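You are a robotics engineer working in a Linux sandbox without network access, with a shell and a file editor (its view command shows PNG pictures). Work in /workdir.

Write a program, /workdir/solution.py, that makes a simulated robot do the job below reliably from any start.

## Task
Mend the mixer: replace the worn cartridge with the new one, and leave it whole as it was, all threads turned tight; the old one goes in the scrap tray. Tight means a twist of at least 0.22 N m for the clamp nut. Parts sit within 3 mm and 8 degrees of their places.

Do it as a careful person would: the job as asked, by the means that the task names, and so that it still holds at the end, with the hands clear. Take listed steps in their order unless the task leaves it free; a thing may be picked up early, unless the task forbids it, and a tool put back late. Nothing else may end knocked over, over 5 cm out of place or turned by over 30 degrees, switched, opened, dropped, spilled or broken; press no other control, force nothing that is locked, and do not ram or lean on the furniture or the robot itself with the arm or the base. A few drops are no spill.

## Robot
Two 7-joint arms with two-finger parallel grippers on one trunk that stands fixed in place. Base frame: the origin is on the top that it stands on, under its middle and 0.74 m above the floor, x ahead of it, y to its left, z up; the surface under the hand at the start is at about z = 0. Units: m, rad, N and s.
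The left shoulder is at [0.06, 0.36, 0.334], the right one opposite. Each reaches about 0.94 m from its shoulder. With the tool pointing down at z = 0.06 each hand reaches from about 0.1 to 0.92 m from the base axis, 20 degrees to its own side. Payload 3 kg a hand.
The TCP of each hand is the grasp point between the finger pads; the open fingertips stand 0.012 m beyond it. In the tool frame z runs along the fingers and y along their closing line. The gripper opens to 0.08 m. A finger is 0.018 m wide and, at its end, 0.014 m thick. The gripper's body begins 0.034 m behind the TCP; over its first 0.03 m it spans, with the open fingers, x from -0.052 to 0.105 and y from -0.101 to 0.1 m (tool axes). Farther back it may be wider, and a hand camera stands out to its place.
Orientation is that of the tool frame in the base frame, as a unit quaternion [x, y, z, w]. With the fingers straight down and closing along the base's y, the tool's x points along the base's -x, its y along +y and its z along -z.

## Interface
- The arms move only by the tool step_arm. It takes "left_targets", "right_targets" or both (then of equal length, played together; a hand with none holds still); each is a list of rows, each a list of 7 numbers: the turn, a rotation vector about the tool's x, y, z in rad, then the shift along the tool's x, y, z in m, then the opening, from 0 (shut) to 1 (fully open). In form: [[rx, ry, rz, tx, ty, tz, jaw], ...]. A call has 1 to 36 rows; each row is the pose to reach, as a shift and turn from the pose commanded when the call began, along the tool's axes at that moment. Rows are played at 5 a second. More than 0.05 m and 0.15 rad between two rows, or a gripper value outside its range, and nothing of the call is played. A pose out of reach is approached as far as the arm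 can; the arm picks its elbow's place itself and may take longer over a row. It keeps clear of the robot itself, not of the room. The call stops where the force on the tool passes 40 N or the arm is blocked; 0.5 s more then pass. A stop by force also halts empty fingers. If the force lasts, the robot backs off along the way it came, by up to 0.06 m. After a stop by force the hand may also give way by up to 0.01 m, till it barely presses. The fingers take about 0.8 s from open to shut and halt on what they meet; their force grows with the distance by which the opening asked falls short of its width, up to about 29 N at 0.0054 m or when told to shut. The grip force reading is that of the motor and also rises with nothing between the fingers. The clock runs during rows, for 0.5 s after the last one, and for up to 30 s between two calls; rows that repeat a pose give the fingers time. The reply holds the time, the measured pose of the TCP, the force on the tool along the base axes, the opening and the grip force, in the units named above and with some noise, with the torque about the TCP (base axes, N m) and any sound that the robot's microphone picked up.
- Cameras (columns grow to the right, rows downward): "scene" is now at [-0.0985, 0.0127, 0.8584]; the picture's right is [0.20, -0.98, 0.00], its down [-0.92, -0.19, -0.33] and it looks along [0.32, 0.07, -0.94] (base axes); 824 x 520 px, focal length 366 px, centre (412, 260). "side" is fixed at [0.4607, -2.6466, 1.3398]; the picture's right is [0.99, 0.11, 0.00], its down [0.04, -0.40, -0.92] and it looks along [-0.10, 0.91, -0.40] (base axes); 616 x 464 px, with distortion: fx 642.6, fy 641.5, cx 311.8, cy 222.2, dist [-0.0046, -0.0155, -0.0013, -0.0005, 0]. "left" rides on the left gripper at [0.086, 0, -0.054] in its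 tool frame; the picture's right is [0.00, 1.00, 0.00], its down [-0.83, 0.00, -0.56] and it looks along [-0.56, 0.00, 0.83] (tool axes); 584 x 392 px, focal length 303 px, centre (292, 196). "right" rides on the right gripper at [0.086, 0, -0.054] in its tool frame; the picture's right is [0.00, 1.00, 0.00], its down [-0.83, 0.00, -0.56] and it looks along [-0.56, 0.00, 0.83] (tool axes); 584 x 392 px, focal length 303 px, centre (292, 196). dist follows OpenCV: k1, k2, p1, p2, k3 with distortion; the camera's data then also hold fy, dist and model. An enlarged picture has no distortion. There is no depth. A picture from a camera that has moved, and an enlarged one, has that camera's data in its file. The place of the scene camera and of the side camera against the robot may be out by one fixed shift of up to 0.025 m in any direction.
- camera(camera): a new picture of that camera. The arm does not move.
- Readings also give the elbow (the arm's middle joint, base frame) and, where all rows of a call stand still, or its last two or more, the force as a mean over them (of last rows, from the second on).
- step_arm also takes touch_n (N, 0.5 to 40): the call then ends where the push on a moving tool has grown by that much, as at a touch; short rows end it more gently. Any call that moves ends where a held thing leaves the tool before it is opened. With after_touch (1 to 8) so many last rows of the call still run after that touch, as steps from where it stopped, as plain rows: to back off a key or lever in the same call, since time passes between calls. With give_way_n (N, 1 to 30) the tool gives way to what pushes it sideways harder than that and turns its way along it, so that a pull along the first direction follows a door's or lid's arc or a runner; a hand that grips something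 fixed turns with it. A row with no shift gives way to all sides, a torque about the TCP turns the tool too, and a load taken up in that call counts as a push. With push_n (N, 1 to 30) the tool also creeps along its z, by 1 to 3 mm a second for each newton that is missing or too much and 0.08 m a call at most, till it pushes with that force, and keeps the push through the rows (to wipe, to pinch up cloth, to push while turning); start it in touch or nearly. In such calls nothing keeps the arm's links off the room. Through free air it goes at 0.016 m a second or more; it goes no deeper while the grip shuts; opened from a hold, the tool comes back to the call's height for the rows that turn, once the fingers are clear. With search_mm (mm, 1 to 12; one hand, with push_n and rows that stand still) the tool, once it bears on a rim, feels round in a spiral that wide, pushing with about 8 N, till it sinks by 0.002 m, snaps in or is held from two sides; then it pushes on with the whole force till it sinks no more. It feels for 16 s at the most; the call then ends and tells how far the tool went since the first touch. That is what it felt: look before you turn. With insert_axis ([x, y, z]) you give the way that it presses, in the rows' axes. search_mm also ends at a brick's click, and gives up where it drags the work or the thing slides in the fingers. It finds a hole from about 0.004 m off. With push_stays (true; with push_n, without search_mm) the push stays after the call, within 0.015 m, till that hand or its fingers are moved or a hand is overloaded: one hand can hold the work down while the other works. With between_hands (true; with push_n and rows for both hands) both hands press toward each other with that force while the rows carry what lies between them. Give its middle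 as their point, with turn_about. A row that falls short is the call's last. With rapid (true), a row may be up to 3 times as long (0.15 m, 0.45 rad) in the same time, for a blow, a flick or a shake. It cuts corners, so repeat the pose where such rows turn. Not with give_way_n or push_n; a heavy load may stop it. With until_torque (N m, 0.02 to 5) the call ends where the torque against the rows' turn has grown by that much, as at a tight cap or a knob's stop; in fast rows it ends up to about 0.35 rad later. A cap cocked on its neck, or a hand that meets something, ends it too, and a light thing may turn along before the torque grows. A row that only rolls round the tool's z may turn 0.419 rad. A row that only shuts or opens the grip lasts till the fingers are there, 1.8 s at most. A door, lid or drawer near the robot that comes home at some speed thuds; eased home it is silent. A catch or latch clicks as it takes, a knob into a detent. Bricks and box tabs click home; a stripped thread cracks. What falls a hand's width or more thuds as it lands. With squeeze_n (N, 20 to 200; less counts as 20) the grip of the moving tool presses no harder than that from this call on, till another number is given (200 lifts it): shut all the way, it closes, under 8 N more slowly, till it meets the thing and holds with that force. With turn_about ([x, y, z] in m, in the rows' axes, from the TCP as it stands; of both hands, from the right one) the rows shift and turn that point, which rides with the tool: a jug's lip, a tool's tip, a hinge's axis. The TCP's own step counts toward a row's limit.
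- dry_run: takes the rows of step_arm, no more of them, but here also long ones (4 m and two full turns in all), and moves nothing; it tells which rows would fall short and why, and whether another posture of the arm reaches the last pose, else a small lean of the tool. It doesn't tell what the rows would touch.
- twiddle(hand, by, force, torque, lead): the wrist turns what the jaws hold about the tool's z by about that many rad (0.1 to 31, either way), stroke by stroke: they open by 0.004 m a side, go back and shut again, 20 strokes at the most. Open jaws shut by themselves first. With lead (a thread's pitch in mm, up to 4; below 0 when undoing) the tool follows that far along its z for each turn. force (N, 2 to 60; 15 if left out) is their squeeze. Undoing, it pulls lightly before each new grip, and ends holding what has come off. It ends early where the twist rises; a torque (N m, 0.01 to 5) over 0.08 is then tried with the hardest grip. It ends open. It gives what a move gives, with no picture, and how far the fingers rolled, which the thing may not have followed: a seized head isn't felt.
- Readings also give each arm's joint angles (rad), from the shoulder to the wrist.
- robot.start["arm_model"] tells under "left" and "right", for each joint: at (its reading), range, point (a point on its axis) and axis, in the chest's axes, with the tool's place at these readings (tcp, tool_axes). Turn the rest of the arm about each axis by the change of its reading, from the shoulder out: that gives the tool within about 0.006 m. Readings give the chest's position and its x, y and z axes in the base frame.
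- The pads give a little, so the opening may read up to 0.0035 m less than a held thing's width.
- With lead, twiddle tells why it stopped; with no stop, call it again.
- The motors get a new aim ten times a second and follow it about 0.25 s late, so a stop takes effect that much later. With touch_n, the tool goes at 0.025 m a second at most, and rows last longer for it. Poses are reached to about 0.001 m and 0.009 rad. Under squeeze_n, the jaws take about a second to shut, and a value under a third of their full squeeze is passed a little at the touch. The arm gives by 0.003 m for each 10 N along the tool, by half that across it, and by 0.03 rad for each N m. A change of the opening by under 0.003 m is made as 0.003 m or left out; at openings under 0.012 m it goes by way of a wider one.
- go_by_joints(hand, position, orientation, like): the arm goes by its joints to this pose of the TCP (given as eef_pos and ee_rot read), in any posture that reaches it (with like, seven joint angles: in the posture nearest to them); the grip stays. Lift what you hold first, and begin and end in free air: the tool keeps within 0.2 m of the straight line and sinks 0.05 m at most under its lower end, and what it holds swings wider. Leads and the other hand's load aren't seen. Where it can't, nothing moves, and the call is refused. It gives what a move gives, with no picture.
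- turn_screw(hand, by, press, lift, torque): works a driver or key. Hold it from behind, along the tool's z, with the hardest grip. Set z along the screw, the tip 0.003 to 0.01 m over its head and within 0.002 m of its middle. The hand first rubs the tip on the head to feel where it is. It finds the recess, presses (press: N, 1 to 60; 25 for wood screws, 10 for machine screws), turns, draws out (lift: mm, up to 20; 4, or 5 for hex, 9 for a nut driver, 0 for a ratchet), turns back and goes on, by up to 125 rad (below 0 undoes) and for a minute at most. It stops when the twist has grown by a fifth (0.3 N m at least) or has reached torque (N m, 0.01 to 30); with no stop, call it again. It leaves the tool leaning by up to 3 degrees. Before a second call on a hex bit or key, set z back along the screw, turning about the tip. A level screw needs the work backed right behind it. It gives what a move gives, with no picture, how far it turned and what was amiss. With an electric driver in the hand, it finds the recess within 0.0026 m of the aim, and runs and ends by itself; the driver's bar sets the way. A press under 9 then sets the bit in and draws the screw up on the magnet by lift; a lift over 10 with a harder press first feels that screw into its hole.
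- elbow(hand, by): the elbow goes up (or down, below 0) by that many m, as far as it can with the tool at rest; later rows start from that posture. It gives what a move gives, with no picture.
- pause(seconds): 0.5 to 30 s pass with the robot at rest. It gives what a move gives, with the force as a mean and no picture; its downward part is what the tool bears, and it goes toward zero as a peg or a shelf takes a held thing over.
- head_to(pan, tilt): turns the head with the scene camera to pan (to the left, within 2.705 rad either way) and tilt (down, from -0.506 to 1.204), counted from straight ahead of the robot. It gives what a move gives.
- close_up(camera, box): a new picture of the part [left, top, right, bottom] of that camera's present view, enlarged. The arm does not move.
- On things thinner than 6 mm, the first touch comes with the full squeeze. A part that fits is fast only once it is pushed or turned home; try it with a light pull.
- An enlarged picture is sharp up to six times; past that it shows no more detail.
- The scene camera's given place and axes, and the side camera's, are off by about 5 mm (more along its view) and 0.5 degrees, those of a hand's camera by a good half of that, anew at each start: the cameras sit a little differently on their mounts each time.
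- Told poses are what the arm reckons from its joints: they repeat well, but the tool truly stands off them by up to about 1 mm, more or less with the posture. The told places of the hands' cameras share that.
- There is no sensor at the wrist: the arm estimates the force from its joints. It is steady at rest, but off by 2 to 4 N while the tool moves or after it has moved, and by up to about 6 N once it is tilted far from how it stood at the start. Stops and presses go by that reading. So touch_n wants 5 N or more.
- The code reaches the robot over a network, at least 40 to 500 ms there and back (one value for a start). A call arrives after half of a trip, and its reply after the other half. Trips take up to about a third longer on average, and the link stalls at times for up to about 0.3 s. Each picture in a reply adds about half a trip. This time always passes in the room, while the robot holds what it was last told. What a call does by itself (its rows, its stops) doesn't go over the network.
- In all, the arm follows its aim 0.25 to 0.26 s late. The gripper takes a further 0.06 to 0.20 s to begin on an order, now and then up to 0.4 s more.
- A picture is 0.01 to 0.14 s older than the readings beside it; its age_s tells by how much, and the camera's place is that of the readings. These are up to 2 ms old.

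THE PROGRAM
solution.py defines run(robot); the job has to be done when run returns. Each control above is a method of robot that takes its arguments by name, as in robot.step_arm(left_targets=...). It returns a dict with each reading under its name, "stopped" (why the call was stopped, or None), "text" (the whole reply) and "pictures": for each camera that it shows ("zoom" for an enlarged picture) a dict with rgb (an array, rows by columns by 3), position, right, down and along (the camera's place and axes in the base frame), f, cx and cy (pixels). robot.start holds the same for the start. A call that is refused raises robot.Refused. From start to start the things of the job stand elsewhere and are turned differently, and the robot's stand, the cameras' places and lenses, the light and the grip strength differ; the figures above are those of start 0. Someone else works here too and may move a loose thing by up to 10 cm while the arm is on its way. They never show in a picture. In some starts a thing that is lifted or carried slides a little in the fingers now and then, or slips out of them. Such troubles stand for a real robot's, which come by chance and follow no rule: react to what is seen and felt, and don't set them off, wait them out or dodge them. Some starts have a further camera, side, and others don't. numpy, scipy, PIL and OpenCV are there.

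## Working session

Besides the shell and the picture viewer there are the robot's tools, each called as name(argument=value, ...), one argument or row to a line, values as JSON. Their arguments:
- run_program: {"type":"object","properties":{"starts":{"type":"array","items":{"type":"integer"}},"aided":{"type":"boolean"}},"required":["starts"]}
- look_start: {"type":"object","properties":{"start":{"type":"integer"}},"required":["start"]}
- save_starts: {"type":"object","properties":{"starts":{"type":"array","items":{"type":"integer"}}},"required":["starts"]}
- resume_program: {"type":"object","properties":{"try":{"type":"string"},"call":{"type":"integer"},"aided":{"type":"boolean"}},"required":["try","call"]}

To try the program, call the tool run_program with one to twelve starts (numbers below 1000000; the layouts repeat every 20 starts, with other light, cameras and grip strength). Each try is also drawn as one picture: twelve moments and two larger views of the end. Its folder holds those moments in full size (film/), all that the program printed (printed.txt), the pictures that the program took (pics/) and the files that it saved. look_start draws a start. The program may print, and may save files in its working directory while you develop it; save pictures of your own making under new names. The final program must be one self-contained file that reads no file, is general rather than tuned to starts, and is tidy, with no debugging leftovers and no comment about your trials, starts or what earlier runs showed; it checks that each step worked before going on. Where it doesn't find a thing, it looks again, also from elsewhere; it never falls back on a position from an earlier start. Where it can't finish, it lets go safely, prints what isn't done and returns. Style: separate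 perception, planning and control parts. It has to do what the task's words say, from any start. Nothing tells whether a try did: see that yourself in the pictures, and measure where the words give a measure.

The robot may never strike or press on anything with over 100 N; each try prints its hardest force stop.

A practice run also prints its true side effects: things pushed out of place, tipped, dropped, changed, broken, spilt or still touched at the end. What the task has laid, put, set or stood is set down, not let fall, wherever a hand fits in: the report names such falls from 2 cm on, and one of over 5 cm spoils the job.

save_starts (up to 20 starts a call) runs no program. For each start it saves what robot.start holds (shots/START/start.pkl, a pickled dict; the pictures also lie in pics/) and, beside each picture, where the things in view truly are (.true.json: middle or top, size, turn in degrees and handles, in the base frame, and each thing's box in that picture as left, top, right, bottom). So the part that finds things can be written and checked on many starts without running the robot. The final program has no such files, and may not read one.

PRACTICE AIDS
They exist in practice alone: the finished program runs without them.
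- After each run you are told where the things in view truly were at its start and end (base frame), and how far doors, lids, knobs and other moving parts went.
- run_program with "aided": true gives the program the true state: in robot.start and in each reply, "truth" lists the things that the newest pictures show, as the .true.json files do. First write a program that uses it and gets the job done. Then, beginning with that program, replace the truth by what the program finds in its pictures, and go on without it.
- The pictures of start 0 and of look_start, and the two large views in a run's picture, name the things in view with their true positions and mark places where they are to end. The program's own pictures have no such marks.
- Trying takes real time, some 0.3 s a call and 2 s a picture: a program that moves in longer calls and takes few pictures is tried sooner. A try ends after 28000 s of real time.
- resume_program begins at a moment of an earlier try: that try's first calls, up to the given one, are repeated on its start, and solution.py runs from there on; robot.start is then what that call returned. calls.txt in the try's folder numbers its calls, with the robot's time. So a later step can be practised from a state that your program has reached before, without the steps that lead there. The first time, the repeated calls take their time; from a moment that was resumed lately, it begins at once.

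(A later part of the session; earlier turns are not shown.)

```bash
cd /workdir; ls runs | tail -20; cat lg; cat build.sh
```

```text
032_start41
032_start47
032_start52
032_start59
032_start64
032_start75
033_start53
033_start59
034_start59
035_start59
036_start59
037_start59
038_start60
038_start61
038_start62
038_start63
038_start65
038_start66
038_start68
038_start70
#!/bin/bash
# lg RUNGLOB [pattern] : filtered log
for d in /workdir/runs/$1; do echo "## $(basename $d)"; if [ -n "$2" ]; then grep -E "$2" $d/log.txt; else cat $d/log.txt; fi | sed 's/  */ /g' | cut -c1-${W:-190} | awk '{k=($4=="dry_run"); if(k&&p){c++}else{if(c)print "   (+"c" dry)"; c=0; print}; p=k}'; done
#!/bin/bash
cd /workdir
python3 - "$@" <<'P'
import sys,glob
fs=sorted(glob.glob('src/*.py'))+sys.argv[1:]
open('solution.py','w').write('\n\n\n'.join(open(f).read().strip('\n') for f in fs)+'\n')
P
python3 -c "import ast;ast.parse(open('solution.py').read())" && wc -l solution.py
```

```bash
cd /workdir; cat src/70_job.py
```

```text
# =============================================================================
# The job
# =============================================================================

NUT_PITCH = 1.5            # mm
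THREAD = 0.004             # how far above its seat the nut rests when it is off its thread
NUT_TORQUE = 0.4           # N m, what the nut is tightened with
TIGHT = 0.3                # N m, with a margin over the 0.22 that count as tight
STROKE = 2.4               # the angle of one stroke on the nut
THREAD_STROKES = 9         # so many run it over the whole thread
PUSH_FITS = ("sleeve", "lever")
TRIES = 10


class Job(Worker):
    """The steps of mending the mixer."""

    def steps(self):
        """(what is to be done, how) in order."""
        yield "find the mixer, the tray and the new cartridge", self.get_bearings
        for name in reversed(STACK):
            yield f"take off the {PARTS[name].title}", partial(self.set_aside, name)
        yield "put the worn cartridge in the scrap tray", self.scrap
        for name in ("new", *STACK):
            yield f"fit the {PARTS[name].title}", partial(self.fit, name)
        yield "see that the worn cartridge is in the tray, and clear the hands", self.finish

    def persist(self, step):
        """Do a step; after a trouble, free the hand and take the step up from where things stand."""
        for attempt in range(1, TRIES + 1):
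            try:
                if attempt > 1:
                    self.recover()
                return step()
            except SETBACKS as trouble:
                if attempt == TRIES:
                    raise
                print(f"trying again: {trouble}")

    def get_bearings(self):
        world, scene = self.world, self.cameras["scene"]
        for side in self.arms:
            self.rest(side)
        scene.mount = None
        view = scene.view()
        seen = find_mixer(view)
        if seen is None:
            raise Trouble("the mixer is not to be seen")
        world.mixer = Pose.level(seen.origin * [1, 1, 0], seen.heading)
        world.fitted = ["old", *STACK]
        world.leaflet = find_leaflet(view, world.sights("leaflet"))
        self.calibrate(working_side(world))
        scene.mount = Pose((world.mixer.origin - seen.origin) @ view.told.axes, np.eye(3))
        self.survey()
        view = scene.view(world.mixer.origin, 0.6)
        new = best_of(find_anywhere(view, world, "new", world.sights("new")), MAYBE)
        if new is None:
            self.locate("new")
        else:
            world.loose["new"] = new
            self.doubt("new")

    # --- taking apart --------------------------------------------------------

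    def reach_round(self, name, rise=0.0):
        """Bring the working hand's open fingers round a part on the mixer."""
        side = working_side(self.world)
        move = self.go(plan_removals(self.world, side, name, self.arms[side].tool))
        self.arm.close_in(move.tool.shifted(rise * UP))

    def take_off(self, name):
        """Take the topmost part off the mixer."""
        if name == "nut":
            self.reach_round(name, THREAD)
            self.unscrew()
        else:
            self.reach_round(name)
            self.grip(name, self.world.seat(name))
        self.world.fitted.remove(name)
        self.lift_clear()

    def turn_nut(self, angle, torque):
        """One stroke of the hand that is round the nut. Gives the twist that ended it, if any.
        Short strokes about the wrist's middle change the arm's posture least."""
        arm, part = self.arm, PARTS["nut"]
        arm.set_opening(part.width + 0.012)
        if arm.is_numb:
            self.unwind(arm)
            self.reach_round("nut", THREAD)
        place = self.world.seat("nut").origin + (THREAD + part.grip) * UP
        start = Pose(place, tool_axes(bearing(place - SHOULDERS[arm.side]) + angle / 2))
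        stances = stances_along([arm.stance, stance_of(arm.side, start)])
        arm.travel([arm.tool] + [tool_at(arm.side, stance) for stance in stances])
        arm.close_in(start, steps=0)
        return arm.twiddle(angle, NUT_PITCH, torque)

    def unscrew(self):
        """Undo the nut until it follows a light pull."""
        arm, part = self.arm, PARTS["nut"]
        for strokes in (THREAD_STROKES, 3, 3, 3):
            for _ in range(strokes):
                self.turn_nut(-STROKE, 2 * NUT_TORQUE)
                if arm.opening < part.width + 0.003:   # a stroke ends shut on a nut that is off
                    break
            self.close_on("nut")
            if self.comes_free(14.0):
                return self.note_held("nut", Pose.level(arm.tool.origin - part.grip * UP))
        raise Trouble("the clamp nut does not come off its thread")

    def note_if_threaded(self):
        """A nut that has dropped back on its thread may have caught in it."""
        world = self.world
        self.locate("nut")
        nut, resting = world.loose["nut"], world.seat("nut").shifted(THREAD / 2 * UP)
        if np.linalg.norm(nut.origin - resting.origin) < THREAD and nut.tilt < 0.1:
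            self.note_fitted("nut")

    def is_set_aside(self, name):
        """Whether a part is off the mixer and out of the tray."""
        self.locate(name)
        middle = self.world.loose[name].outer(PARTS[name].shape.middle)
        return self.world.floor(middle) == 0.0 and middle[2] < 0.05

    def set_aside(self, name):
        takers = [working_side(self.world)]
        if name == "nut" and name not in self.world.fitted:
            self.note_if_threaded()
        if name in self.world.fitted:
            self.take_off(name)
            self.put_on_bench(takers)
        if not self.is_set_aside(name):
            self.pick_up(name, takers)
            self.put_on_bench(takers)
            if not self.is_set_aside(name):
                raise Trouble(f"the {PARTS[name].title} is not on the bench")

    def in_tray(self, name):
        self.locate(name)
        points = self.world.tray.inner(self.world.loose[name].outer(PARTS[name].shape.points))
        return (np.abs(points[:, :2]).max(0) < TRAY.high[:2]).all() and points[:, 2].min() < 0.012

    def scrap(self):
        """Stand the worn cartridge in the tray, by way of the bench if no hand reaches both."""
        world = self.world
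        for _ in range(6):
            if "old" not in world.fitted and self.in_tray("old"):
                return
            self.survey()
            if world.tray is None:
                raise Trouble("the scrap tray is not to be seen")
            takers = tray_takers(world)
            if "old" in world.fitted:
                self.take_off("old")
            else:
                self.pick_up("old", takers)
            if self.arm.side in takers:
                self.put_in_tray()
            else:
                self.put_on_bench(takers)
        raise Trouble("the worn cartridge does not get into the tray")

    # --- putting together ----------------------------------------------------

    def fit(self, name):
        """Take a part, standing it up or handing it over first if need be, and fit it."""
        world, side = self.world, working_side(self.world)
        if name in world.fitted:
            self.take_off(name)
            self.put_on_bench([side])
        for _ in range(6):
            self.pick_up(name, [side], to_fit=True)
            if self.arm.side == side and plan_fittings(world, side, name, self.held):
                self.insert(name)
                return self.check_seated(name)
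            self.put_on_bench([side])
        raise Trouble(f"there is no hold on the {PARTS[name].title} with which to fit it")

    def foot_height(self):
        """How far the held part is above its seat."""
        return (self.arm.tool @ self.held).origin[2] - PARTS[self.load].seat

    def insert(self, name):
        world, arm, part = self.world, self.arm, PARTS[name]
        moves = rank_at_mixer(world, name, plan_fittings(world, arm.side, name, self.held), arm.tool)
        above = (world.summit + 0.015 - part.seat) * UP
        move = self.go((replace(move, tool=move.tool.shifted(above)) for move in moves), back=0.0)
        if arm.is_numb:
            self.unwind(arm)
            self.go([move], back=0.0)
        self.check_hold()
        seated = min((move.tool for move in plan_fittings(world, arm.side, name, self.held) or [move]),
                     key=lambda tool: np.linalg.norm(turn_between(tool.axes, arm.tool.axes)))
        arm.sounds = ""
        self.slide_on(name, seated)
        if name in PUSH_FITS:
            self.press_home()
        self.let_go()
        if name == "nut":
            self.screw_down()

    def slide_on(self, name, seated):
        """Lower the part over the mixer until it bears on its seat, its catch or its thread."""
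        arm, part = self.arm, PARTS[name]
        slack = {"nut": 0.0065, "sleeve": 0.006, "lever": 0.005}.get(name, 0.0025)
        for rise in (0.008, 0.005, 0.002):
            if arm.feel_to(seated.shifted((part.entry - part.seat + rise) * UP), 10.0, 0.004):
                break
        for _ in range(4):
            arm.feel_to(arm.tool.shifted(-(self.foot_height() + 0.004) * UP))
            if self.foot_height() > slack:
                self.check_hold()
            if self.foot_height() <= slack:
                return
            if name == "new" and self.foot_height() < 0.008:
                arm.press_and_twist(6.0, 0.16)
            else:
                arm.press(9.0, search_mm=4)
        raise Trouble(f"the {part.title} does not go on")

    def press_home(self):
        """Push the held part straight down, ever harder and at last with a wriggle, until it snaps."""
        arm, part = self.arm, PARTS[self.load]
        pushes = [partial(arm.press, force, give_way_n=2) for force in (17, 24, 30)]
        pushes += [partial(arm.press_and_twist, 28, 0.02 if part.keyed else 0.4),
                   partial(arm.press, 30, search_mm=2)]
        for push in pushes:
            if "snap" not in arm.sounds:
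                push()
        if "snap" not in arm.sounds:
            raise Trouble(f"the {part.title} does not snap home")

    def screw_down(self):
        """Turn the nut, which rests on its thread, until two strokes running end tight."""
        arm, tight = self.arm, 0
        self.note_fitted("nut")
        self.reach_round("nut", THREAD)
        for _ in range(2 * THREAD_STROKES):
            tight = tight + 1 if self.turn_nut(STROKE, NUT_TORQUE) >= TIGHT else 0
            if tight == 2:
                arm.set_opening(finger_room("nut")[0])
                return arm.move_to(backed(arm.tool, HOVER), 0.015)
        raise Trouble("the clamp nut does not get tight")

    def check_seated(self, name):
        seat = self.world.seat(name)
        sighting = measure_on_mixer(self.view_of(name, seat, 0.02), name, seat, self.screens(name))
        if sighting.merit < MAYBE or not close_to(sighting.pose, seat, 0.003, 0.1):
            raise Trouble(f"the {PARTS[name].title} is not on its seat")
        self.note_fitted(name)

    def note_fitted(self, name):
        self.world.loose.pop(name, None)
        self.leads.pop(name, None)
        if name not in self.world.fitted:
            self.world.fitted.append(name)

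    def finish(self):
        world = self.world
        tray = world.tray
        self.survey()
        if np.linalg.norm(world.tray.origin - tray.origin) > 0.015:
            self.doubt("old", world.tray.origin)
        self.scrap()
        for side in self.arms:
            self.rest(side)


def run(robot):
    job = Job(robot)
    steps = list(job.steps())
    for index, (_, step) in enumerate(steps):
        try:
            job.persist(step)
        except SETBACKS as trouble:
            with suppress(*SETBACKS):
                job.recover()
            job.give_up()
            print(f"Stopped: {trouble}. Not done:", "; ".join(what for what, _ in steps[index:]))
            return
    print("The mixer is whole again, and the worn cartridge is in the scrap tray.")
```

```bash
cd /workdir; cat src/60_hands.py
```

```text
# =============================================================================
# Skills: looking, taking, carrying and setting down
# =============================================================================

FIRM_PULL = 35.0   # N, more than any push fit holds


class Worker:
    """The robot at the bench: its arms, its cameras and what it knows."""

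    def __init__(self, robot):
        self.world = World()
        self.arms = {side: Arm(robot, side) for side in SHOULDERS}
        self.cameras = {side: Camera(robot, side, lambda arm=arm: arm.tool)
                        for side, arm in self.arms.items()}
        self.cameras["scene"] = Camera(robot, "scene")
        self.arm = self.arms["right"]   # the one at work; the other rests
        self.load = self.held = None    # the part in its hand, and its pose in the tool frame
        self.leads = {}                 # where to begin looking for parts whose pose is not sure
        self.barred = []                # moves on the way to which an arm was stopped

    # --- getting about -------------------------------------------------------

    def go(self, moves, back=HOVER):
        """Bring a hand to the first of these moves that it can get to, stopping short by back."""
        failed = list(self.barred)
        for move in moves:
            if len(failed) > 40:
                break
            if not any(move.is_like(other) for other in failed):
                self.take_turn(move.side)
                try:
                    if self.arrive(move, back):
                        return move
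                except Stopped:
                    self.barred.append(move)
                    raise
                failed.append(move)
        self.barred.clear()
        raise Unreachable("no hand gets there")

    def arrive(self, move, back):
        """Travel there. An empty hand comes anew if its arm has got numb on the way."""
        arrived = self.travel(move, back)
        if arrived and self.arm.is_numb and not self.load:
            self.unwind(self.arm)
            return self.travel(move, back)
        return arrived

    def travel(self, move, back=0.0):
        arm, hover = self.arms[move.side], backed(move.tool, back)
        points = hand_cloud(move.opening)
        if self.load:
            points = np.vstack([points, self.held.outer(PARTS[self.load].shape.points[::3])])
        routes = ([arm.line_to(hover)] if close_to(arm.tool, hover, 0.02, 0.2) else
                  plan_routes(self.world.obstacles(), move.side, arm.stance, hover, points))
        work = [backed(move.tool, back / 2), move.tool]
        if move.shift is not None:
            work += [move.tool.shifted(share * move.shift) for share in (0.5, 1.0)]
        for route in routes:
            if arm.can_follow(route + work):
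                arm.travel(route, None if self.load else move.opening)
                return True
        return False

    def rest(self, side):
        arm, move = self.arms[side], rest_move(side)
        if not close_to(arm.tool, move.tool, 0.02, 0.2) and not self.travel(move):
            self.unwind(arm)
            if not self.travel(move):
                raise Trouble(f"the {side} hand does not get clear")

    def unwind(self, arm):
        """Lift a hand well over everything and straighten its arm."""
        arm.move_to(arm.tool.shifted(max(0.0, 0.33 - arm.tool.origin[2]) * UP))
        with suppress(Stopped):
            arm.straighten()

    def take_turn(self, side):
        """Let this arm work, with the other out of its way."""
        if self.arm.side != side:
            self.rest(self.arm.side)
            self.arm = self.arms[side]

    def look_from(self, sides, target, unlike=(), rise=HOVER + 0.01):
        now = {side: arm.tool for side, arm in self.arms.items()}
        return self.go(plan_looks(self.world, sides, target, now, unlike, rise), back=0.0)

    # --- looking -------------------------------------------------------------

    def view(self, point=None, size=0.0):
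        return self.cameras[self.arm.side].view(point, size)

    def view_of(self, name, pose, margin=0.03):
        shape = PARTS[name].shape
        return self.view(pose.outer(shape.middle), np.max(shape.high - shape.low) + 2 * margin)

    def screens(self, *but):
        """What may stand between the working hand's camera and a thing."""
        hand = [(fingers(round(self.arm.opening + 0.0005 * bool(self.load), 3)), self.arm.tool)]
        if self.load and self.load not in but:
            hand.append((PARTS[self.load].shape, self.arm.tool @ self.held))
        return self.world.sights(*but) + hand

    def calibrate(self, side):
        """Find how a hand's camera sits, from views of the mixer. The working hand's views also
        tell exactly where the mixer stands."""
        world, camera, tools, views = self.world, self.cameras[side], [], []
        leading = side == working_side(world)
        camera.mount = None
        for _ in range(3):
            target = world.mixer.shifted(0.05 * UP).origin
            tools.append(self.look_from([side], target, tools, rise=0.16).tool)
            views.append(self.view(target, 0.22))
            if leading and len(views) == 1:
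                mixer = best_of(search(views[0], WHOLE_MIXER, [world.mixer], 0.04,
                                       LEVEL * [1, 1, 8, 1, 1, 1], step=0.004, swing=0.1), MAYBE)
                if mixer is None:
                    raise Trouble("the hand camera does not show the mixer")
                world.mixer = Pose.level(mixer.origin * [1, 1, 0], mixer.heading)
        doubt = (0.005, 0.005, 0.03) if leading else (0.001, 0.001, 0.003)
        mount, mixer, support = fit_mount(views, world, doubt)
        if support < (0.55 if leading else SURE):
            raise Trouble(f"the {side} hand's views of the mixer do not agree")
        camera.mount = mount
        if leading:
            world.mixer = mixer

    def ready_camera(self, side):
        """Calibrate this hand's camera before its first use. Tells whether the hand had to move."""
        needed = self.cameras[side].mount is None
        if needed:
            self.calibrate(side)
        return needed

    def survey(self):
        """Look over the bench from the head with both arms at rest; find the tray again."""
        for side in self.arms:
            self.rest(side)
        world, scene = self.world, self.cameras["scene"]
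        view = scene.view()
        world.leaflet = find_leaflet(view, world.sights("leaflet")) or world.leaflet
        world.tray = find_tray(view, world.sights("tray", "leaflet")) or world.tray
        world.bench, world.bare = bench_maps(view, world)
        return view

    def wide_views(self, lead):
        """Views of the bench for as long as they are wanted: over the lead, from the head, and
        from all round the mixer."""
        middle = self.world.mixer.origin
        if lead is not None:
            self.look_with_any(lead * [1, 1, 0], rise=0.24)
            yield self.view()
        whole = self.survey()
        yield self.cameras["scene"].view(middle, 0.5)
        yield whole
        for angle in headings(6):
            with suppress(Trouble):
                self.look_with_any(middle + 0.16 * unit(angle), rise=0.24)
                yield self.view()

    def look_with_any(self, target, unlike=(), rise=HOVER + 0.01):
        """Bring a hand with a calibrated camera over a point."""
        while self.ready_camera(self.look_from(ranked_sides(self.world), target, unlike, rise).side):
            pass

    def inspect(self, name, spot):
        """Look at a spot closely, from as many sides as it takes. Gives the merit of the best
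        sighting of the part there, and its pose."""
        world, tools, views, poses = self.world, [], [], []
        aloft = np.linalg.norm((spot - world.mixer.origin)[:2]) < 0.03
        target = spot * [1, 1, 0] + (world.summit if aloft else PARTS[name].shape.middle[2]) * UP
        for count in range(1, 5):
            self.look_with_any(target, tools, HOVER + (0.03 if aloft else 0.015))
            tools.append(self.arm.tool)
            views.append(self.view(target, 0.17 if name == "lever" else 0.13))
            merit, poses = examine(views, world, name, target, poses[-1:])
            pose = replace(poses[-1], origin=np.mean([pose.origin for pose in poses], 0))
            if merit < MAYBE:
                break
            target, margin = pose.outer(PARTS[name].shape.middle), np.inf
            if name == "new" and pose.tilt < 0.6:
                angle, margin = turn_to_tab(views, poses, world.sights("leaflet", name))
                pose = pose.turned(angle * pose.axes[:, 2])
            plain = pose.tilt < 0.03 and not aloft and name != "new"
            if merit >= SURE and (plain or count > 1) and margin > 6:
                break
        return merit, pose

    def suspects(self, name, lead):
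        """Spots where a part seems to be, from ever more views of the bench."""
        spots = []
        for view in self.wide_views(lead):
            for sighting in find_anywhere(view, self.world, name, self.screens(name))[:3]:
                spot = sighting.pose.outer(PARTS[name].shape.middle)
                if sighting.merit >= MAYBE and all(np.linalg.norm(spot - old) > 0.015 for old in spots):
                    spots.append(spot)
                    yield spot

    def locate(self, name):
        """Make sure of where a loose part is, searching for it if need be. A weak sighting will
        only do when a whole search brings no better one."""
        world = self.world
        if name in world.loose and name not in self.leads:
            return
        lead, known = self.leads.get(name), world.loose.pop(name, None)
        if lead is not None:
            world.strangers.append(lead * [1, 1, 0])
        world.strangers.append(world.mixer.origin + (world.summit - 0.02) * UP)
        merit, pose = (0.0, None) if known is None else self.inspect(name, lead)
        for spot in self.suspects(name, lead) if merit < SURE else ():
            with suppress(Trouble):
                merit, pose = max((merit, pose), self.inspect(name, spot), key=lambda found: found[0])
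            if merit >= SURE:
                break
        if merit < MAYBE:
            raise Trouble(f"the {PARTS[name].title} is nowhere to be seen")
        world.strangers.clear()
        world.loose[name] = pose
        self.leads.pop(name, None)

    def doubt(self, name, place=None):
        """Note that a part has to be looked for, from this place on or from where it last was."""
        if place is None:
            place = self.world.loose[name].outer(PARTS[name].shape.middle)
        self.leads[name] = np.array(place, float)

    def is_holding(self):
        return self.load is not None and self.arm.opening > PARTS[self.load].width - 0.01

    def check_hold(self):
        """See how the part sits in the hand now."""
        name, arm = self.load, self.arm
        if not self.is_holding():
            raise Slipped(f"the {PARTS[name].title} is not in the hand")
        held = find_in_hand(self.view_of(name, arm.tool @ self.held, 0.018), name, arm.tool,
                            self.held, self.screens(name))
        self.held = self.held if held is None else held

    # --- taking and setting down ---------------------------------------------

    def close_on(self, name):
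        self.arm.set_opening(0.0)
        if abs(self.arm.opening - PARTS[name].width) > 0.005:
            raise Trouble(f"the fingers did not close on the {PARTS[name].title}")

    def grip(self, name, pose):
        self.close_on(name)
        self.note_held(name, pose)

    def note_held(self, name, pose):
        held = self.arm.tool.inverse() @ pose
        self.load = name
        self.held = held.shifted([0.0, -held.outer(PARTS[name].waists[0] * UP)[1], 0.0])
        self.world.loose.pop(name, None)

    def comes_free(self, force, way=UP):
        """Whether what is in the fingers follows them under a pull of no more than this."""
        return not self.arm.feel_to(self.arm.tool.shifted(0.014 * way), force, 0.001)

    def lift_clear(self, way=UP):
        """Draw the held part this way until it is free of the mixer or off the bench."""
        part, arm = PARTS[self.load], self.arm
        if not self.comes_free(FIRM_PULL, way):
            self.let_go()
            raise Trouble(f"the {part.title} does not come free")
        pose = arm.tool @ self.held
        aloft = np.linalg.norm((pose.origin - self.world.mixer.origin)[:2]) < 0.03
        rise = (self.world.summit + 0.015 if aloft else HOVER) - part.lowest(pose)
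        arm.move_to(arm.tool.shifted(max(rise, 0.001) * way), 0.012)
        self.check_hold()

    def draw_out(self, name):
        """Slide a part that no hand can take to where there is more room round it."""
        middle = self.world.loose[name].outer(PARTS[name].shape.middle)
        self.doubt(name)
        move = self.go(plan_drags(self.world, name))
        arm = self.arm
        arm.close_in(backed(move.tool, 0.006), steps=1)
        arm.feel_to(arm.tool.shifted(-0.014 * UP))
        self.doubt(name, middle + 0.8 * move.shift)
        arm.follow([pose.shifted(-0.002 * UP)   # the arm's give makes that a light pressure
                    for pose in arm.line_to(arm.tool.shifted(move.shift), 0.004)])
        arm.move_to(backed(arm.tool, HOVER), 0.015)

    def make_room(self, name):
        """Draw a part that no hand can take into the open, or else take a neighbour away from it."""
        world, takers = self.world, [working_side(self.world)]
        with suppress(Unreachable):
            return self.draw_out(name)
        for other in neighbours(world, name):
            place = world.loose[other].origin * [1, 1, 0]
            with suppress(Unreachable):
                self.try_to_take(other, takers)
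            if self.load:
                world.strangers.append(place)
                return self.put_on_bench(takers)
        raise Trouble(f"no hand gets at the {PARTS[name].title}")

    def try_to_take(self, name, takers, to_fit=False):
        """Go to a loose part and lift it, if it is still where it was."""
        pose = self.world.loose[name]
        move = self.go(plan_grasps(self.world, name, takers, to_fit))
        if self.ready_camera(move.side):
            move = self.go([move])
        seen = find_again(self.view_of(name, pose), name, pose, self.screens(name))
        self.doubt(name)
        if seen is not None and close_to(seen, pose, 0.012, 0.25):
            try:
                self.arm.close_in(seen @ pose.inverse() @ move.tool)
                self.grip(name, seen)
            except Trouble:
                self.barred.append(move)
                for other in neighbours(self.world, name):
                    self.doubt(other)
                raise
            self.lift_clear(UP if seen.origin[2] > 0.06 else -move.tool.axes[:, 2])

    def pick_up(self, name, takers, to_fit=False):
        for _ in range(7):
            self.locate(name)
            for other in neighbours(self.world, name):
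                self.locate(other)
            try:
                self.try_to_take(name, takers, to_fit)
            except Unreachable:
                self.make_room(name)
            if self.load:
                return
        raise Trouble(f"there is no getting hold of the {PARTS[name].title}")

    def put_down(self, spots, is_ready):
        """Set the held part on one of the spots that spots() gives. is_ready(view, place) looks at
        the place from above, and notes what it sees."""
        name, arm = self.load, self.arm
        for _ in range(5):
            move = self.go(plan_puts(self.world, arm.side, name, self.held, spots(), arm.tool))
            place = (move.tool @ self.held).outer(PARTS[name].shape.middle[2] * UP)
            if is_ready(self.view(), place * [1, 1, 0]):
                break
        else:
            raise Trouble(f"there is no free place for the {PARTS[name].title}")
        self.check_hold()
        floor = self.world.floor(place)
        tool = move.tool.shifted((floor - PARTS[name].lowest(move.tool @ self.held)) * UP)
        if arm.feel_to(backed(tool, 0.02), 12.0, 0.005):
            self.world.strangers.append(place * [1, 1, 0])
            raise Trouble(f"something is in the way of the {PARTS[name].title}")
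        arm.feel_to(tool.shifted(-0.004 * UP))
        self.let_go()

    def let_go(self):
        """Open the fingers, a crack at first so that the part settles between them, and back off."""
        name, arm = self.load, self.arm
        pose = arm.tool @ self.held
        self.load = None
        self.world.loose[name] = pose
        self.doubt(name)
        if pose.tilt > 0.1:
            arm.set_opening(PARTS[name].width + 0.005, wait=4)
        arm.set_opening(finger_room(name)[0])
        arm.move_to(backed(arm.tool, HOVER), 0.015)

    def confirm(self, name):
        """See whether a part that was let go stands where it was left. For the new cartridge that
        is not enough, since it takes several views to tell where its tab is."""
        pose = self.world.loose[name]
        if pose.tilt < 0.1 and name != "new":
            upright = Pose.level([*pose.origin[:2], self.world.floor(pose.origin)], pose.heading)
            seen = find_again(self.view_of(name, upright), name, upright, self.screens(name))
            if seen is not None:
                self.world.loose[name] = seen
                del self.leads[name]

    def put_on_bench(self, takers):
        """Set the held part down, as near upright as can be, for the first of these hands."""
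        name, world = self.load, self.world

        def is_free(view, place):
            screens = self.screens("tray", "leaflet", *world.loose)
            if is_bare(view, place, PARTS[name].radius + 0.012, screens):
                return True
            world.strangers.append(place)
            return False

        self.put_down(partial(bench_spots, world, name, {self.arm.side, *takers[:1]}), is_free)
        self.confirm(name)

    def put_in_tray(self):
        name, world = self.load, self.world

        def has_stayed(view, _):
            tray = find_tray(view, self.screens("tray"))
            if tray is None:
                raise Trouble("the tray is not where it was")
            stayed = np.linalg.norm(tray.origin - world.tray.origin) < 0.008
            world.tray = tray
            return stayed

        self.put_down(partial(tray_spots, world), has_stayed)
        self.confirm(name)

    def recover(self):
        """After a trouble, get the hand free: set down what it still holds, or note where that
        may have fallen."""
        arm = self.arm
        if self.load:
            arm.pause(1.5)
        if self.is_holding():
            self.lift_clear()
            return self.put_on_bench([working_side(self.world)])
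        if self.load:
            self.doubt(self.load, arm.tool.origin)
            self.load = None
        arm.set_opening(max(arm.opening, 0.02) + 0.016 if arm.opening > 0.01 else 0.0)
        if arm.tool.origin[2] < 0.15:
            arm.move_to(backed(arm.tool, HOVER), 0.015)

    def give_up(self):
        """Set down whatever is still held, right where the hand is, and get the hand clear."""
        arm = self.arm
        with suppress(Trouble):
            if self.is_holding():
                arm.feel_to(arm.tool.shifted(-arm.tool.origin[2] * UP), stride=0.004)
                self.let_go()
        with suppress(Trouble):
            self.rest(arm.side)
```

```bash
cd /workdir; cat src/10_head.py src/50_control.py src/45_plan.py
```

```text
"""Replace the worn cartridge of a basin mixer with the new one.

The mixer is taken apart from the top (lever, cover sleeve, clamp nut, pressure
ring), the worn cartridge goes into the scrap tray, and the mixer is built up
again round the new cartridge in the order of its leaflet.

Lengths are in metres and angles in radians, in the robot's base frame.
"""
import heapq
import re
from contextlib import suppress
from dataclasses import dataclass, field, replace
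from functools import cached_property, lru_cache, partial
from itertools import islice

import cv2
import numpy as np
from scipy import ndimage
from scipy.optimize import least_squares
from scipy.spatial import ConvexHull
from scipy.spatial.transform import Rotation


class Trouble(Exception):
    """A step did not work."""


class Stopped(Trouble):
    """An arm met something, or fell short of where it was to go."""


class Unreachable(Trouble):
    """No arm has a way to any of the poses that would do."""


class Slipped(Trouble):
    """The part has left the fingers."""


# What a step is tried again after: its own troubles, and pictures that a fit can make nothing of
SETBACKS = (Trouble, ValueError, IndexError, cv2.error)
# =============================================================================
# Control: one arm's moves, grips and touches
# =============================================================================

class Arm:
    """One arm. Rows are counted from where the tool is measured to be, so that each call takes
    out what the last one left over."""
    ROWS_A_CALL = 22

    def __init__(self, robot, side):
        self.robot, self.side = robot, side
        self.sounds = ""
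        self.read(robot.start)
        self.jaw = min(1.0, self.opening / FULL_OPENING)

    def read(self, reply):
        def reading(name):
            return reply[f"{self.side}_{name}"]

        self.tool = Pose(np.array(reading("eef_pos"), float),
                         Rotation.from_quat(reading("ee_rot")).as_matrix())
        self.opening, self.joints = reading("opening"), reading("joint angles")
        self.sounds += "".join(line for line in reply["text"].splitlines() if line.startswith("heard"))

    @property
    def stance(self):
        stance = stance_of(self.side, self.tool)
        stance[3] = self.joints[6] + wrap(stance[3] - self.joints[6])
        return stance

    @property
    def is_numb(self):
        """With its upper arm near upright, as it is for near work, and turned about itself, an arm
        tells forces poorly and chatters on whatever is fixed."""
        distance = stance_of(self.side, backed(self.tool, HINGE_BACK))[0]
        return abs(self.joints[2]) > np.interp(distance, (0.4, 0.6), (0.4, 1.0))

    def call(self, control, **arguments):
        """Use one of the robot's controls. Gives why it stopped, or an empty text."""
        try:
            reply = getattr(self.robot, control)(**arguments)
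        except self.robot.Refused as refusal:
            raise Stopped(f"the {self.side} arm refused a move: {refusal}") from refusal
        self.read(reply)
        stop = reply["stopped"] or ""
        if "left the tool" in stop:
            raise Slipped(f"a part slipped out of the {self.side} hand")
        if "out of reach" in reply["text"]:
            raise Stopped(f"the {self.side} arm fell short")
        return stop

    def rows(self, poses):
        """The rows for these poses, with turns that run on past half a turn."""
        rows, last = [], np.zeros(3)
        for pose in poses:
            step = self.tool.inverse() @ pose
            short = Rotation.from_matrix(step.axes).as_rotvec()
            long = short * (1 - 2 * np.pi / max(np.linalg.norm(short), 1e-9))
            last = short if np.linalg.norm(short - last) <= np.linalg.norm(long - last) else long
            rows.append([float(value) for value in (*last, *step.origin, self.jaw)])
        return {f"{self.side}_targets": rows}

    def can_follow(self, poses):
        picks = np.unique(np.linspace(0, len(poses) - 1, 34).round().astype(int))
        try:
            return "fall short" not in self.robot.dry_run(**self.rows([poses[i] for i in picks]))["text"]
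        except self.robot.Refused:
            return False

    def follow(self, poses, touch=None):
        """Go through these poses. With touch (N) the move ends at that push; tells whether it did."""
        options = {} if touch is None else {"touch_n": touch}
        for first in range(0, len(poses), self.ROWS_A_CALL):
            stop = self.call("step_arm", **self.rows(poses[first:first + self.ROWS_A_CALL]), **options)
            if "as much as was asked" in stop:
                return True
            if stop:
                raise Stopped(f"the {self.side} hand was stopped: {stop}")
        return False

    def travel(self, poses, opening=None):
        """Go through these poses and come to rest, opening an empty hand on the way."""
        if opening is not None:
            self.jaw = opening / FULL_OPENING
        self.follow(poses + poses[-1:] * 2)

    def line_to(self, goal, stride=0.025):
        way, swing = goal.origin - self.tool.origin, turn_between(self.tool.axes, goal.axes)
        count = int(max(np.linalg.norm(way) / stride, np.linalg.norm(swing) / 0.1)) + 1
        return [self.tool.turned(share * swing).shifted(share * way)
                for share in np.arange(1, count + 1) / count]

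    def move_to(self, goal, stride=0.025):
        self.travel(self.line_to(goal, stride))

    def feel_to(self, goal, force=7.0, stride=0.002):
        """Go slowly and straight toward a pose. Tells whether something stopped the tool."""
        return self.follow(self.line_to(goal, stride), force)

    def close_in(self, goal, steps=3):
        """Come to a pose along the tool, ending in short steps that each correct the last."""
        for left in range(steps, -1, -1):
            if self.feel_to(backed(goal, 0.003 * left), 14.0, 0.005):
                raise Trouble(f"the {self.side} hand met something on its way in")

    def set_opening(self, opening, wait=0):
        self.jaw = min(1.0, opening / FULL_OPENING)
        self.follow([self.tool] * (1 + wait))

    def press(self, force, **options):
        """Push along the tool with this force, standing still otherwise."""
        self.call("step_arm", **self.rows([self.tool] * 5), push_n=force, **options)

    def press_and_twist(self, force, swing):
        """Push along the tool while it turns about its axis, this far one way and then the other."""
        turns = [self.tool.turned(angle * self.tool.axes[:, 2])
                 for angle in swing * np.sin(np.linspace(0, 2 * np.pi, 21))]
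        self.call("step_arm", **self.rows(turns), push_n=force)

    def twiddle(self, angle, pitch, torque):
        """Turn what is between the fingers along its thread (pitch in mm), with up to this torque.
        Gives the twist at which it stopped, or zero if it went all the way."""
        stop = self.call("twiddle", hand=self.side, by=angle, force=30, torque=torque,
                         lead=float(np.copysign(pitch, angle)))
        self.jaw = min(1.0, self.opening / FULL_OPENING)
        slipped = re.search(r"at about ([\d.]+) N m", stop)
        return torque if "torque asked for" in stop else float(slipped[1]) if slipped else 0.0

    def straighten(self):
        """Take the plainest posture on the spot, pointing down with the wrist untwisted."""
        distance, azimuth, height = self.stance[:3]
        tool = tool_at(self.side, [np.clip(distance, 0.36, 0.6), azimuth, height, 0, 0, 0])
        self.call("go_by_joints", hand=self.side, position=[*map(float, tool.origin)],
                  orientation=[*map(float, Rotation.from_matrix(tool.axes).as_quat())],
                  like=[-HANDEDNESS[self.side] * float(azimuth), 0.0, 0.0, 2.5, 0.0, 0.9, 0.0])

    def pause(self, seconds):
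        self.call("pause", seconds=seconds)
# =============================================================================
# Planning: where to look from, how to take a part, and where to set it down
# =============================================================================

PITCHES = np.radians(np.arange(-36, 73, 4))
LOOK_OFFSETS = np.array([(0, 0, 0), (-0.02, 0, 0.04), (-0.04, 0, 0.09), (-0.1, 0, 0.06), (-0.2, 0, 0.12),
                         (0, 0.05, 0.03), (0, -0.05, 0.03), (0, 0.11, 0.08), (0, -0.11, 0.08)])
SPOT_GRID = lattice(np.arange(0.08, 0.6, 0.02), np.arange(-0.5, 0.5, 0.02), [0.0])


def ranked_sides(world):
    """The hands, first the one that has the mixer best within its reach."""
    return sorted(SHOULDERS, key=lambda side: (
        not 0.36 < np.linalg.norm(world.mixer.origin - SHOULDERS[side]) < 0.66, side == "left"))


def working_side(world):
    return ranked_sides(world)[0]


def finger_room(name):
    """The openings with which to come to a part, the wider one first."""
    return [min(FULL_OPENING, PARTS[name].width + spare) for spare in (0.028, 0.012)]


def plan_looks(world, sides, target, now, unlike=(), rise=HOVER + 0.01):
    """Poses from which a hand's camera has a clear view of a point. now: the hands' poses.
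    unlike: poses whose direction of view is not to be repeated."""
    obstacles, offers = world.obstacles(), []
    for side in sides:
        for yaw in headings(16):
            alike = sum(ramp(abs(wrap(yaw - yaw_of(tool))), 1.4, 0.0) for tool in unlike)
            turning = 0.02 * abs(wrap(yaw - yaw_of(now[side])))
            for offset in LOOK_OFFSETS:
                tool = Pose(target + turn(yaw * UP) @ offset + rise * UP, tool_axes(yaw))
                cost = 0.3 * sides.index(side) + 2 * alike + turning + 3 * np.linalg.norm(offset)
                offers.append((cost + strain(side, tool), Move(side, tool, FULL_OPENING)))
    patch = target + 0.02 * unit(headings(8))
    screens = [thing for thing in obstacles if thing[0] is not STRANGER
               and gaps([thing], target[None])[0] > 0.004]

    def surcharge(move):
        eye = move.tool.outer(HAND_CAMERA)
        hidden = np.any([shape.hides(pose.inner(patch), pose.inner(eye))
                         for shape, pose in screens], 0)
        return 3 * crowding_of(obstacles, move, hand_cloud) + hidden.mean()

    return cheapest_first(offers, surcharge)


def lean_of(held):
    """How far a held part's axis is turned about the closing line from a straight hold."""
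    return float(np.arctan2(-held.axes[0, 2], -held.axes[2, 2]))


def layings(name, held):
    """The pitches at which a held part can be set on a floor so that it comes to rest, as
    (cost, pitch, quarter turns from upright). Gravity does what the hand cannot."""
    part, lean = PARTS[name], lean_of(held)
    pitches = np.append(PITCHES, np.clip(-lean, PITCHES[0], PITCHES[-1]))
    ups = np.stack([np.sin(pitches), 0 * pitches, -np.cos(pitches)])
    room = (hand_corners() @ ups).min(0) - (held.outer(part.shape.points) @ ups).min(0)
    tilts = np.abs(wrap(pitches + lean))
    quarters = np.rint(tilts / (np.pi / 2))
    askew = np.abs(tilts - quarters * np.pi / 2)
    steady = (room > TOUCHING) & (askew < np.where(quarters == 0, part.topple, 0.24))
    costs = quarters * (1 + askew) + askew + 0.15 * np.abs(pitches)
    return sorted(zip(costs[steady], pitches[steady], quarters[steady]))


def straight_holds(name, pose):
    """Tool poses that hold a part along its axis."""
    return [pose @ Pose(PARTS[name].grip * UP, tool_axes(angle)) for angle in headings(36)]


def slanted_holds(name, pose):
    """Tool poses with the closing line square to a part's axis and about level, as (cost, pose)."""
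    level = np.cross(UP, pose.axes[:, 2]) + 1e-3 * pose.axes[:, 1]
    for angle in bearing(level @ pose.axes) + headings(24):
        closing = pose.axes @ unit(angle)
        roll = np.arcsin(np.clip(closing[2], -1, 1))
        for pitch in PITCHES if abs(roll) < 0.3 else ():
            axes = tool_axes(bearing(closing) - np.pi / 2, pitch, roll)
            for rank, height in enumerate(PARTS[name].waists):
                for back in (0.0, 0.004, 0.008):
                    cost = 0.1 + 0.05 * rank + 10 * back + 0.1 * abs(pitch) + 0.5 * abs(roll)
                    yield cost, backed(Pose(pose.outer(height * UP), axes), back)


def plan_fittings(world, side, name, held):
    """Poses of the hand in which the part that it holds is on its seat."""
    if held.axes[2, 2] > -0.97:
        return []
    angles = [0.0] if PARTS[name].keyed else headings(36)
    tools = [world.seat(name).turned(angle * UP) @ held.inverse() for angle in angles]
    return [Move(side, tool, finger_room(name)[0]) for tool in tools if strain(side, tool) < np.inf]


def rank_at_mixer(world, name, moves, now):
    """These moves of a hand at the mixer, the roomiest first."""
    obstacles = world.obstacles(name, "body", *world.fitted)
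    offers = [(strain(move.side, move.tool) + 0.02 * abs(wrap(yaw_of(move.tool) - yaw_of(now))), move)
              for move in moves]
    return cheapest_first(offers, partial(crowding_of, obstacles))


def can_close(name, pose, tool, opening):
    """Whether the fingers get to the part's round side without meeting the rest of it."""
    part = [(PARTS[name].shape, pose)]
    return (gaps(part, tool.outer(corridor(opening)))[0] >= TOUCHING
            and gaps(part, tool.outer(cloud(fingers(PARTS[name].width + 0.005))))[0] >= TOUCHING)


def plan_removals(world, side, name, now):
    """Holds on a part that sits on its seat."""
    seat, opening = world.seat(name), finger_room(name)[0]
    tools = [tool for tool in straight_holds(name, seat)
             if name != "lever" or abs(tool.axes[:, 0] @ seat.axes[:, 0]) > 0.98]
    return rank_at_mixer(world, name, [Move(side, tool, opening) for tool in tools], now)


def plan_grasps(world, name, takers, to_fit=False):
    """Holds on a loose part. Best are those with which one of the takers can fit it or stand it
    upright at once, then those that bring it nearer to that."""
    pose, offers = world.loose[name], []
    holds = [(0.0, tool) for tool in straight_holds(name, pose)] if pose.tilt < 0.6 else []
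    for cost, tool in holds + list(slanted_holds(name, pose)):
        if tool.outer(hand_corners())[:, 2].min() < TOUCHING:
            continue
        held, straight = tool.inverse() @ pose, cost == 0.0
        strains = {side: strain(side, tool) for side in SHOULDERS}
        ways = layings(name, held) if min(strains.values()) < np.inf else []
        for side in SHOULDERS if ways else ():
            total = cost + strains[side] + ways[0][0] + (0.6 * (side != takers[0]) if side in takers
                                                         else 1.0)
            if to_fit and straight and side in takers:
                fittings = plan_fittings(world, side, name, held) if PARTS[name].keyed else None
                total += -2.0 if fittings is None else min(
                    [0.0] + [strain(side, fitting.tool) - 2.0 for fitting in fittings])
            if straight and PARTS[name].keyed:
                total += 0.1 * abs(held.heading)
            offers += [(total + 0.15 * rank, Move(side, tool, opening))
                       for rank, opening in enumerate(finger_room(name))]
    obstacles = world.obstacles(name)

    def surcharge(move):
        closes = can_close(name, pose, move.tool, move.opening)
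        return crowding_of(obstacles, move) if closes else np.inf

    return cheapest_first(offers, surcharge)


def cramp(obstacles, points):
    """How hemmed in these points are. Tall things keep a hand off from farther."""
    sway = [0.12 if pose.outer(shape.points)[:, 2].max() > 0.06 else 0.04 for shape, pose in obstacles]
    return np.sum(ramp(gaps(obstacles, points, 0.12), np.array(sway), 0.0) ** 2)


def ways_out(obstacles, points):
    """Level shifts along which these points slide freely to more room, as (cost, shift)."""
    least, before = np.minimum(gaps(obstacles, points), 0.002) - 0.001, cramp(obstacles, points)
    for way in unit(headings(16)):
        for shift in np.outer([0.08, 0.05, 0.025], way):
            swept = np.vstack([points + share * shift for share in (0.1, 0.25, 0.5, 0.75, 1.0)])
            cost = cramp(obstacles, points + shift) - before
            if cost < -0.05 and (gaps(obstacles, swept) >= least).all():
                yield cost, shift
                break


def plan_drags(world, name):
    """Moves that set the shut fingers on top of a part, to draw it out into the open."""
    part, pose, obstacles, offers = PARTS[name], world.loose[name], world.obstacles(name), []
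    points = cloud(part.shape)
    round_ = pose.outer(points[np.hypot(*points.T[:2]) < part.radius + 1e-4])
    top = round_[round_[:, 2] > round_[:, 2].max() - 0.0015]
    stances = [(0.1 * abs(pitch), tool_axes(yaw, pitch)) for yaw in headings(16)
               for pitch in (0.0, -0.25, -0.45, 0.4, 0.8, 1.1)]
    for way_cost, shift in ways_out(obstacles, pose.outer(points[::3]) + 0.002 * UP):
        for share in (0.0, 0.5, 1.0):
            touch = (1 - share) * top.mean(0) + share * top[np.argmax(top @ shift)]
            for cost, axes in stances:
                tips = fingers(0.0).points @ axes.T
                tool = Pose(touch - tips[tips[:, 2] < tips[:, 2].min() + 0.001].mean(0), axes)
                offers += [(way_cost + cost + 0.2 * share + 0.1 * rank
                            + max(strain(side, tool), strain(side, tool.shifted(shift))),
                            Move(side, tool, 0.0, shift))
                           for rank, side in enumerate(ranked_sides(world))]

    def surcharge(move):
        cost = crowding_of(obstacles, move)
        for share in (0.5, 1.0) if cost < np.inf else ():
            cost += crowding_of(obstacles, replace(move, tool=move.tool.shifted(share * move.shift)))
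        return 0.3 * cost

    return cheapest_first(offers, surcharge)


def neighbours(world, name):
    """The loose parts near enough to this one to keep a hand from it, the nearest first."""
    others = [other for other in world.loose if other != name]
    room = gaps([(PARTS[other].shape, world.loose[other]) for other in others],
                world.loose[name].outer(PARTS[name].shape.points), 0.1)
    return [other for gap, other in sorted(zip(room, others)) if gap < 0.1]


def bench_spots(world, name, sides):
    """Roomy places on the bare bench, near the mixer and well within these hands' reach, as
    (cost, place)."""
    things = world.obstacles(name) + [(WHOLE_MIXER, world.mixer)]
    room = np.minimum(*(distance_from(things, SPOT_GRID + height * UP)
                        for height in (0.005, 0.04))) - PARTS[name].radius
    cells = np.rint((SPOT_GRID[:, :2] - [MAP_X[0], MAP_Y[0]]) / MAP_CELL).astype(int)
    bare = world.bare[cells[:, 0], cells[:, 1]] - PARTS[name].radius
    from_mixer = np.linalg.norm(SPOT_GRID - world.mixer.origin, axis=1)
    costs = (2 * from_mixer + 0.8 * ramp(room, 0.06, 0.01) ** 2 + 0.3 * ramp(bare, 0.03, 0.0)
             + 0.2 * ramp(distance_from(TRUNK, SPOT_GRID), 0.15, 0.05))
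    if world.leaflet is not None:
        costs += 0.6 * ramp(world.leaflet.inner(SPOT_GRID)[:, 0], -0.02, 0.08)
    costs[(room < 0.012) | (bare < 0.0) | (from_mixer < 0.11)] = np.inf
    for side in sides:
        distance = np.linalg.norm(SPOT_GRID - SHOULDERS[side], axis=1)
        costs += 0.4 * ramp(distance, 0.37, REACH[0]) + 0.4 * ramp(distance, 0.62, REACH[1])
        costs[(distance < REACH[0] + 0.015) | (distance > REACH[1] - 0.04)] = np.inf
    return [(costs[i], SPOT_GRID[i]) for i in np.argsort(costs)[:60] if costs[i] < np.inf]


def tray_spots(world):
    """Places on the tray's floor, the middle first, as (cost, place)."""
    shifts = lattice([-0.022, 0.0, 0.022], [-0.018, 0.0, 0.018], [TRAY_FLOOR])
    return [(8 * np.hypot(*shift[:2]), world.tray.outer(shift)) for shift in shifts]


def plan_puts(world, side, name, held, spots, now):
    """Poses of the hand in which the part that it holds touches down on one of these spots."""
    part, offers = PARTS[name], []
    ways = layings(name, held)
    for way_cost, pitch, quarters in ways[:2] + ways[3:8:2]:
        for yaw in headings(24):
            tool = Pose(np.zeros(3), tool_axes(yaw, pitch))
            pose = tool @ held
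            foot = np.r_[pose.outer(part.shape.middle[2] * UP)[:2], part.lowest(pose)]
            cost = way_cost + 0.02 * abs(wrap(yaw - yaw_of(now)))
            if part.keyed and quarters == 0:
                cost += 0.05 * abs(wrap(pose.heading - world.mixer.heading))
            for spot_cost, spot in spots:
                move = Move(side, tool.shifted(spot - foot), finger_room(name)[1])
                # A part left lying is best taken again from either side, with the wrist half turned
                crosswise = 0.3 * abs(np.cos(stance_of(side, move.tool)[3])) * (quarters > 0)
                offers.append((cost + spot_cost + crosswise + strain(side, move.tool), move))
    obstacles = world.obstacles(name)
    load = held.outer(part.shape.points)

    def surcharge(move):
        placed = move.tool.outer(load)
        placed[:, 2] = np.maximum(placed[:, 2], placed[:, 2].min() + 0.008)
        return (2 * crowding_of(obstacles, replace(move, opening=finger_room(name)[0]))
                + crowding(obstacles, placed))

    return cheapest_first(offers, surcharge)


def tray_takers(world):
    """The hands that can stand a cartridge in the tray, the working hand first. An arm that has to
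    fold up tight for it feels the touch poorly, and only counts when there is no other."""
    held = Pose(PARTS["old"].grip * UP, tool_axes(0.0))
    moves = [move for side in ranked_sides(world) for move in islice(
        plan_puts(world, side, "old", held, tray_spots(world), rest_move(side).tool), 1)]
    if not moves:
        raise Unreachable("no hand gets to the scrap tray")
    easy = [move for move in moves if stance_of(move.side, move.tool)[0] > REACH[0] + 0.012]
    return [move.side for move in easy or moves]
```

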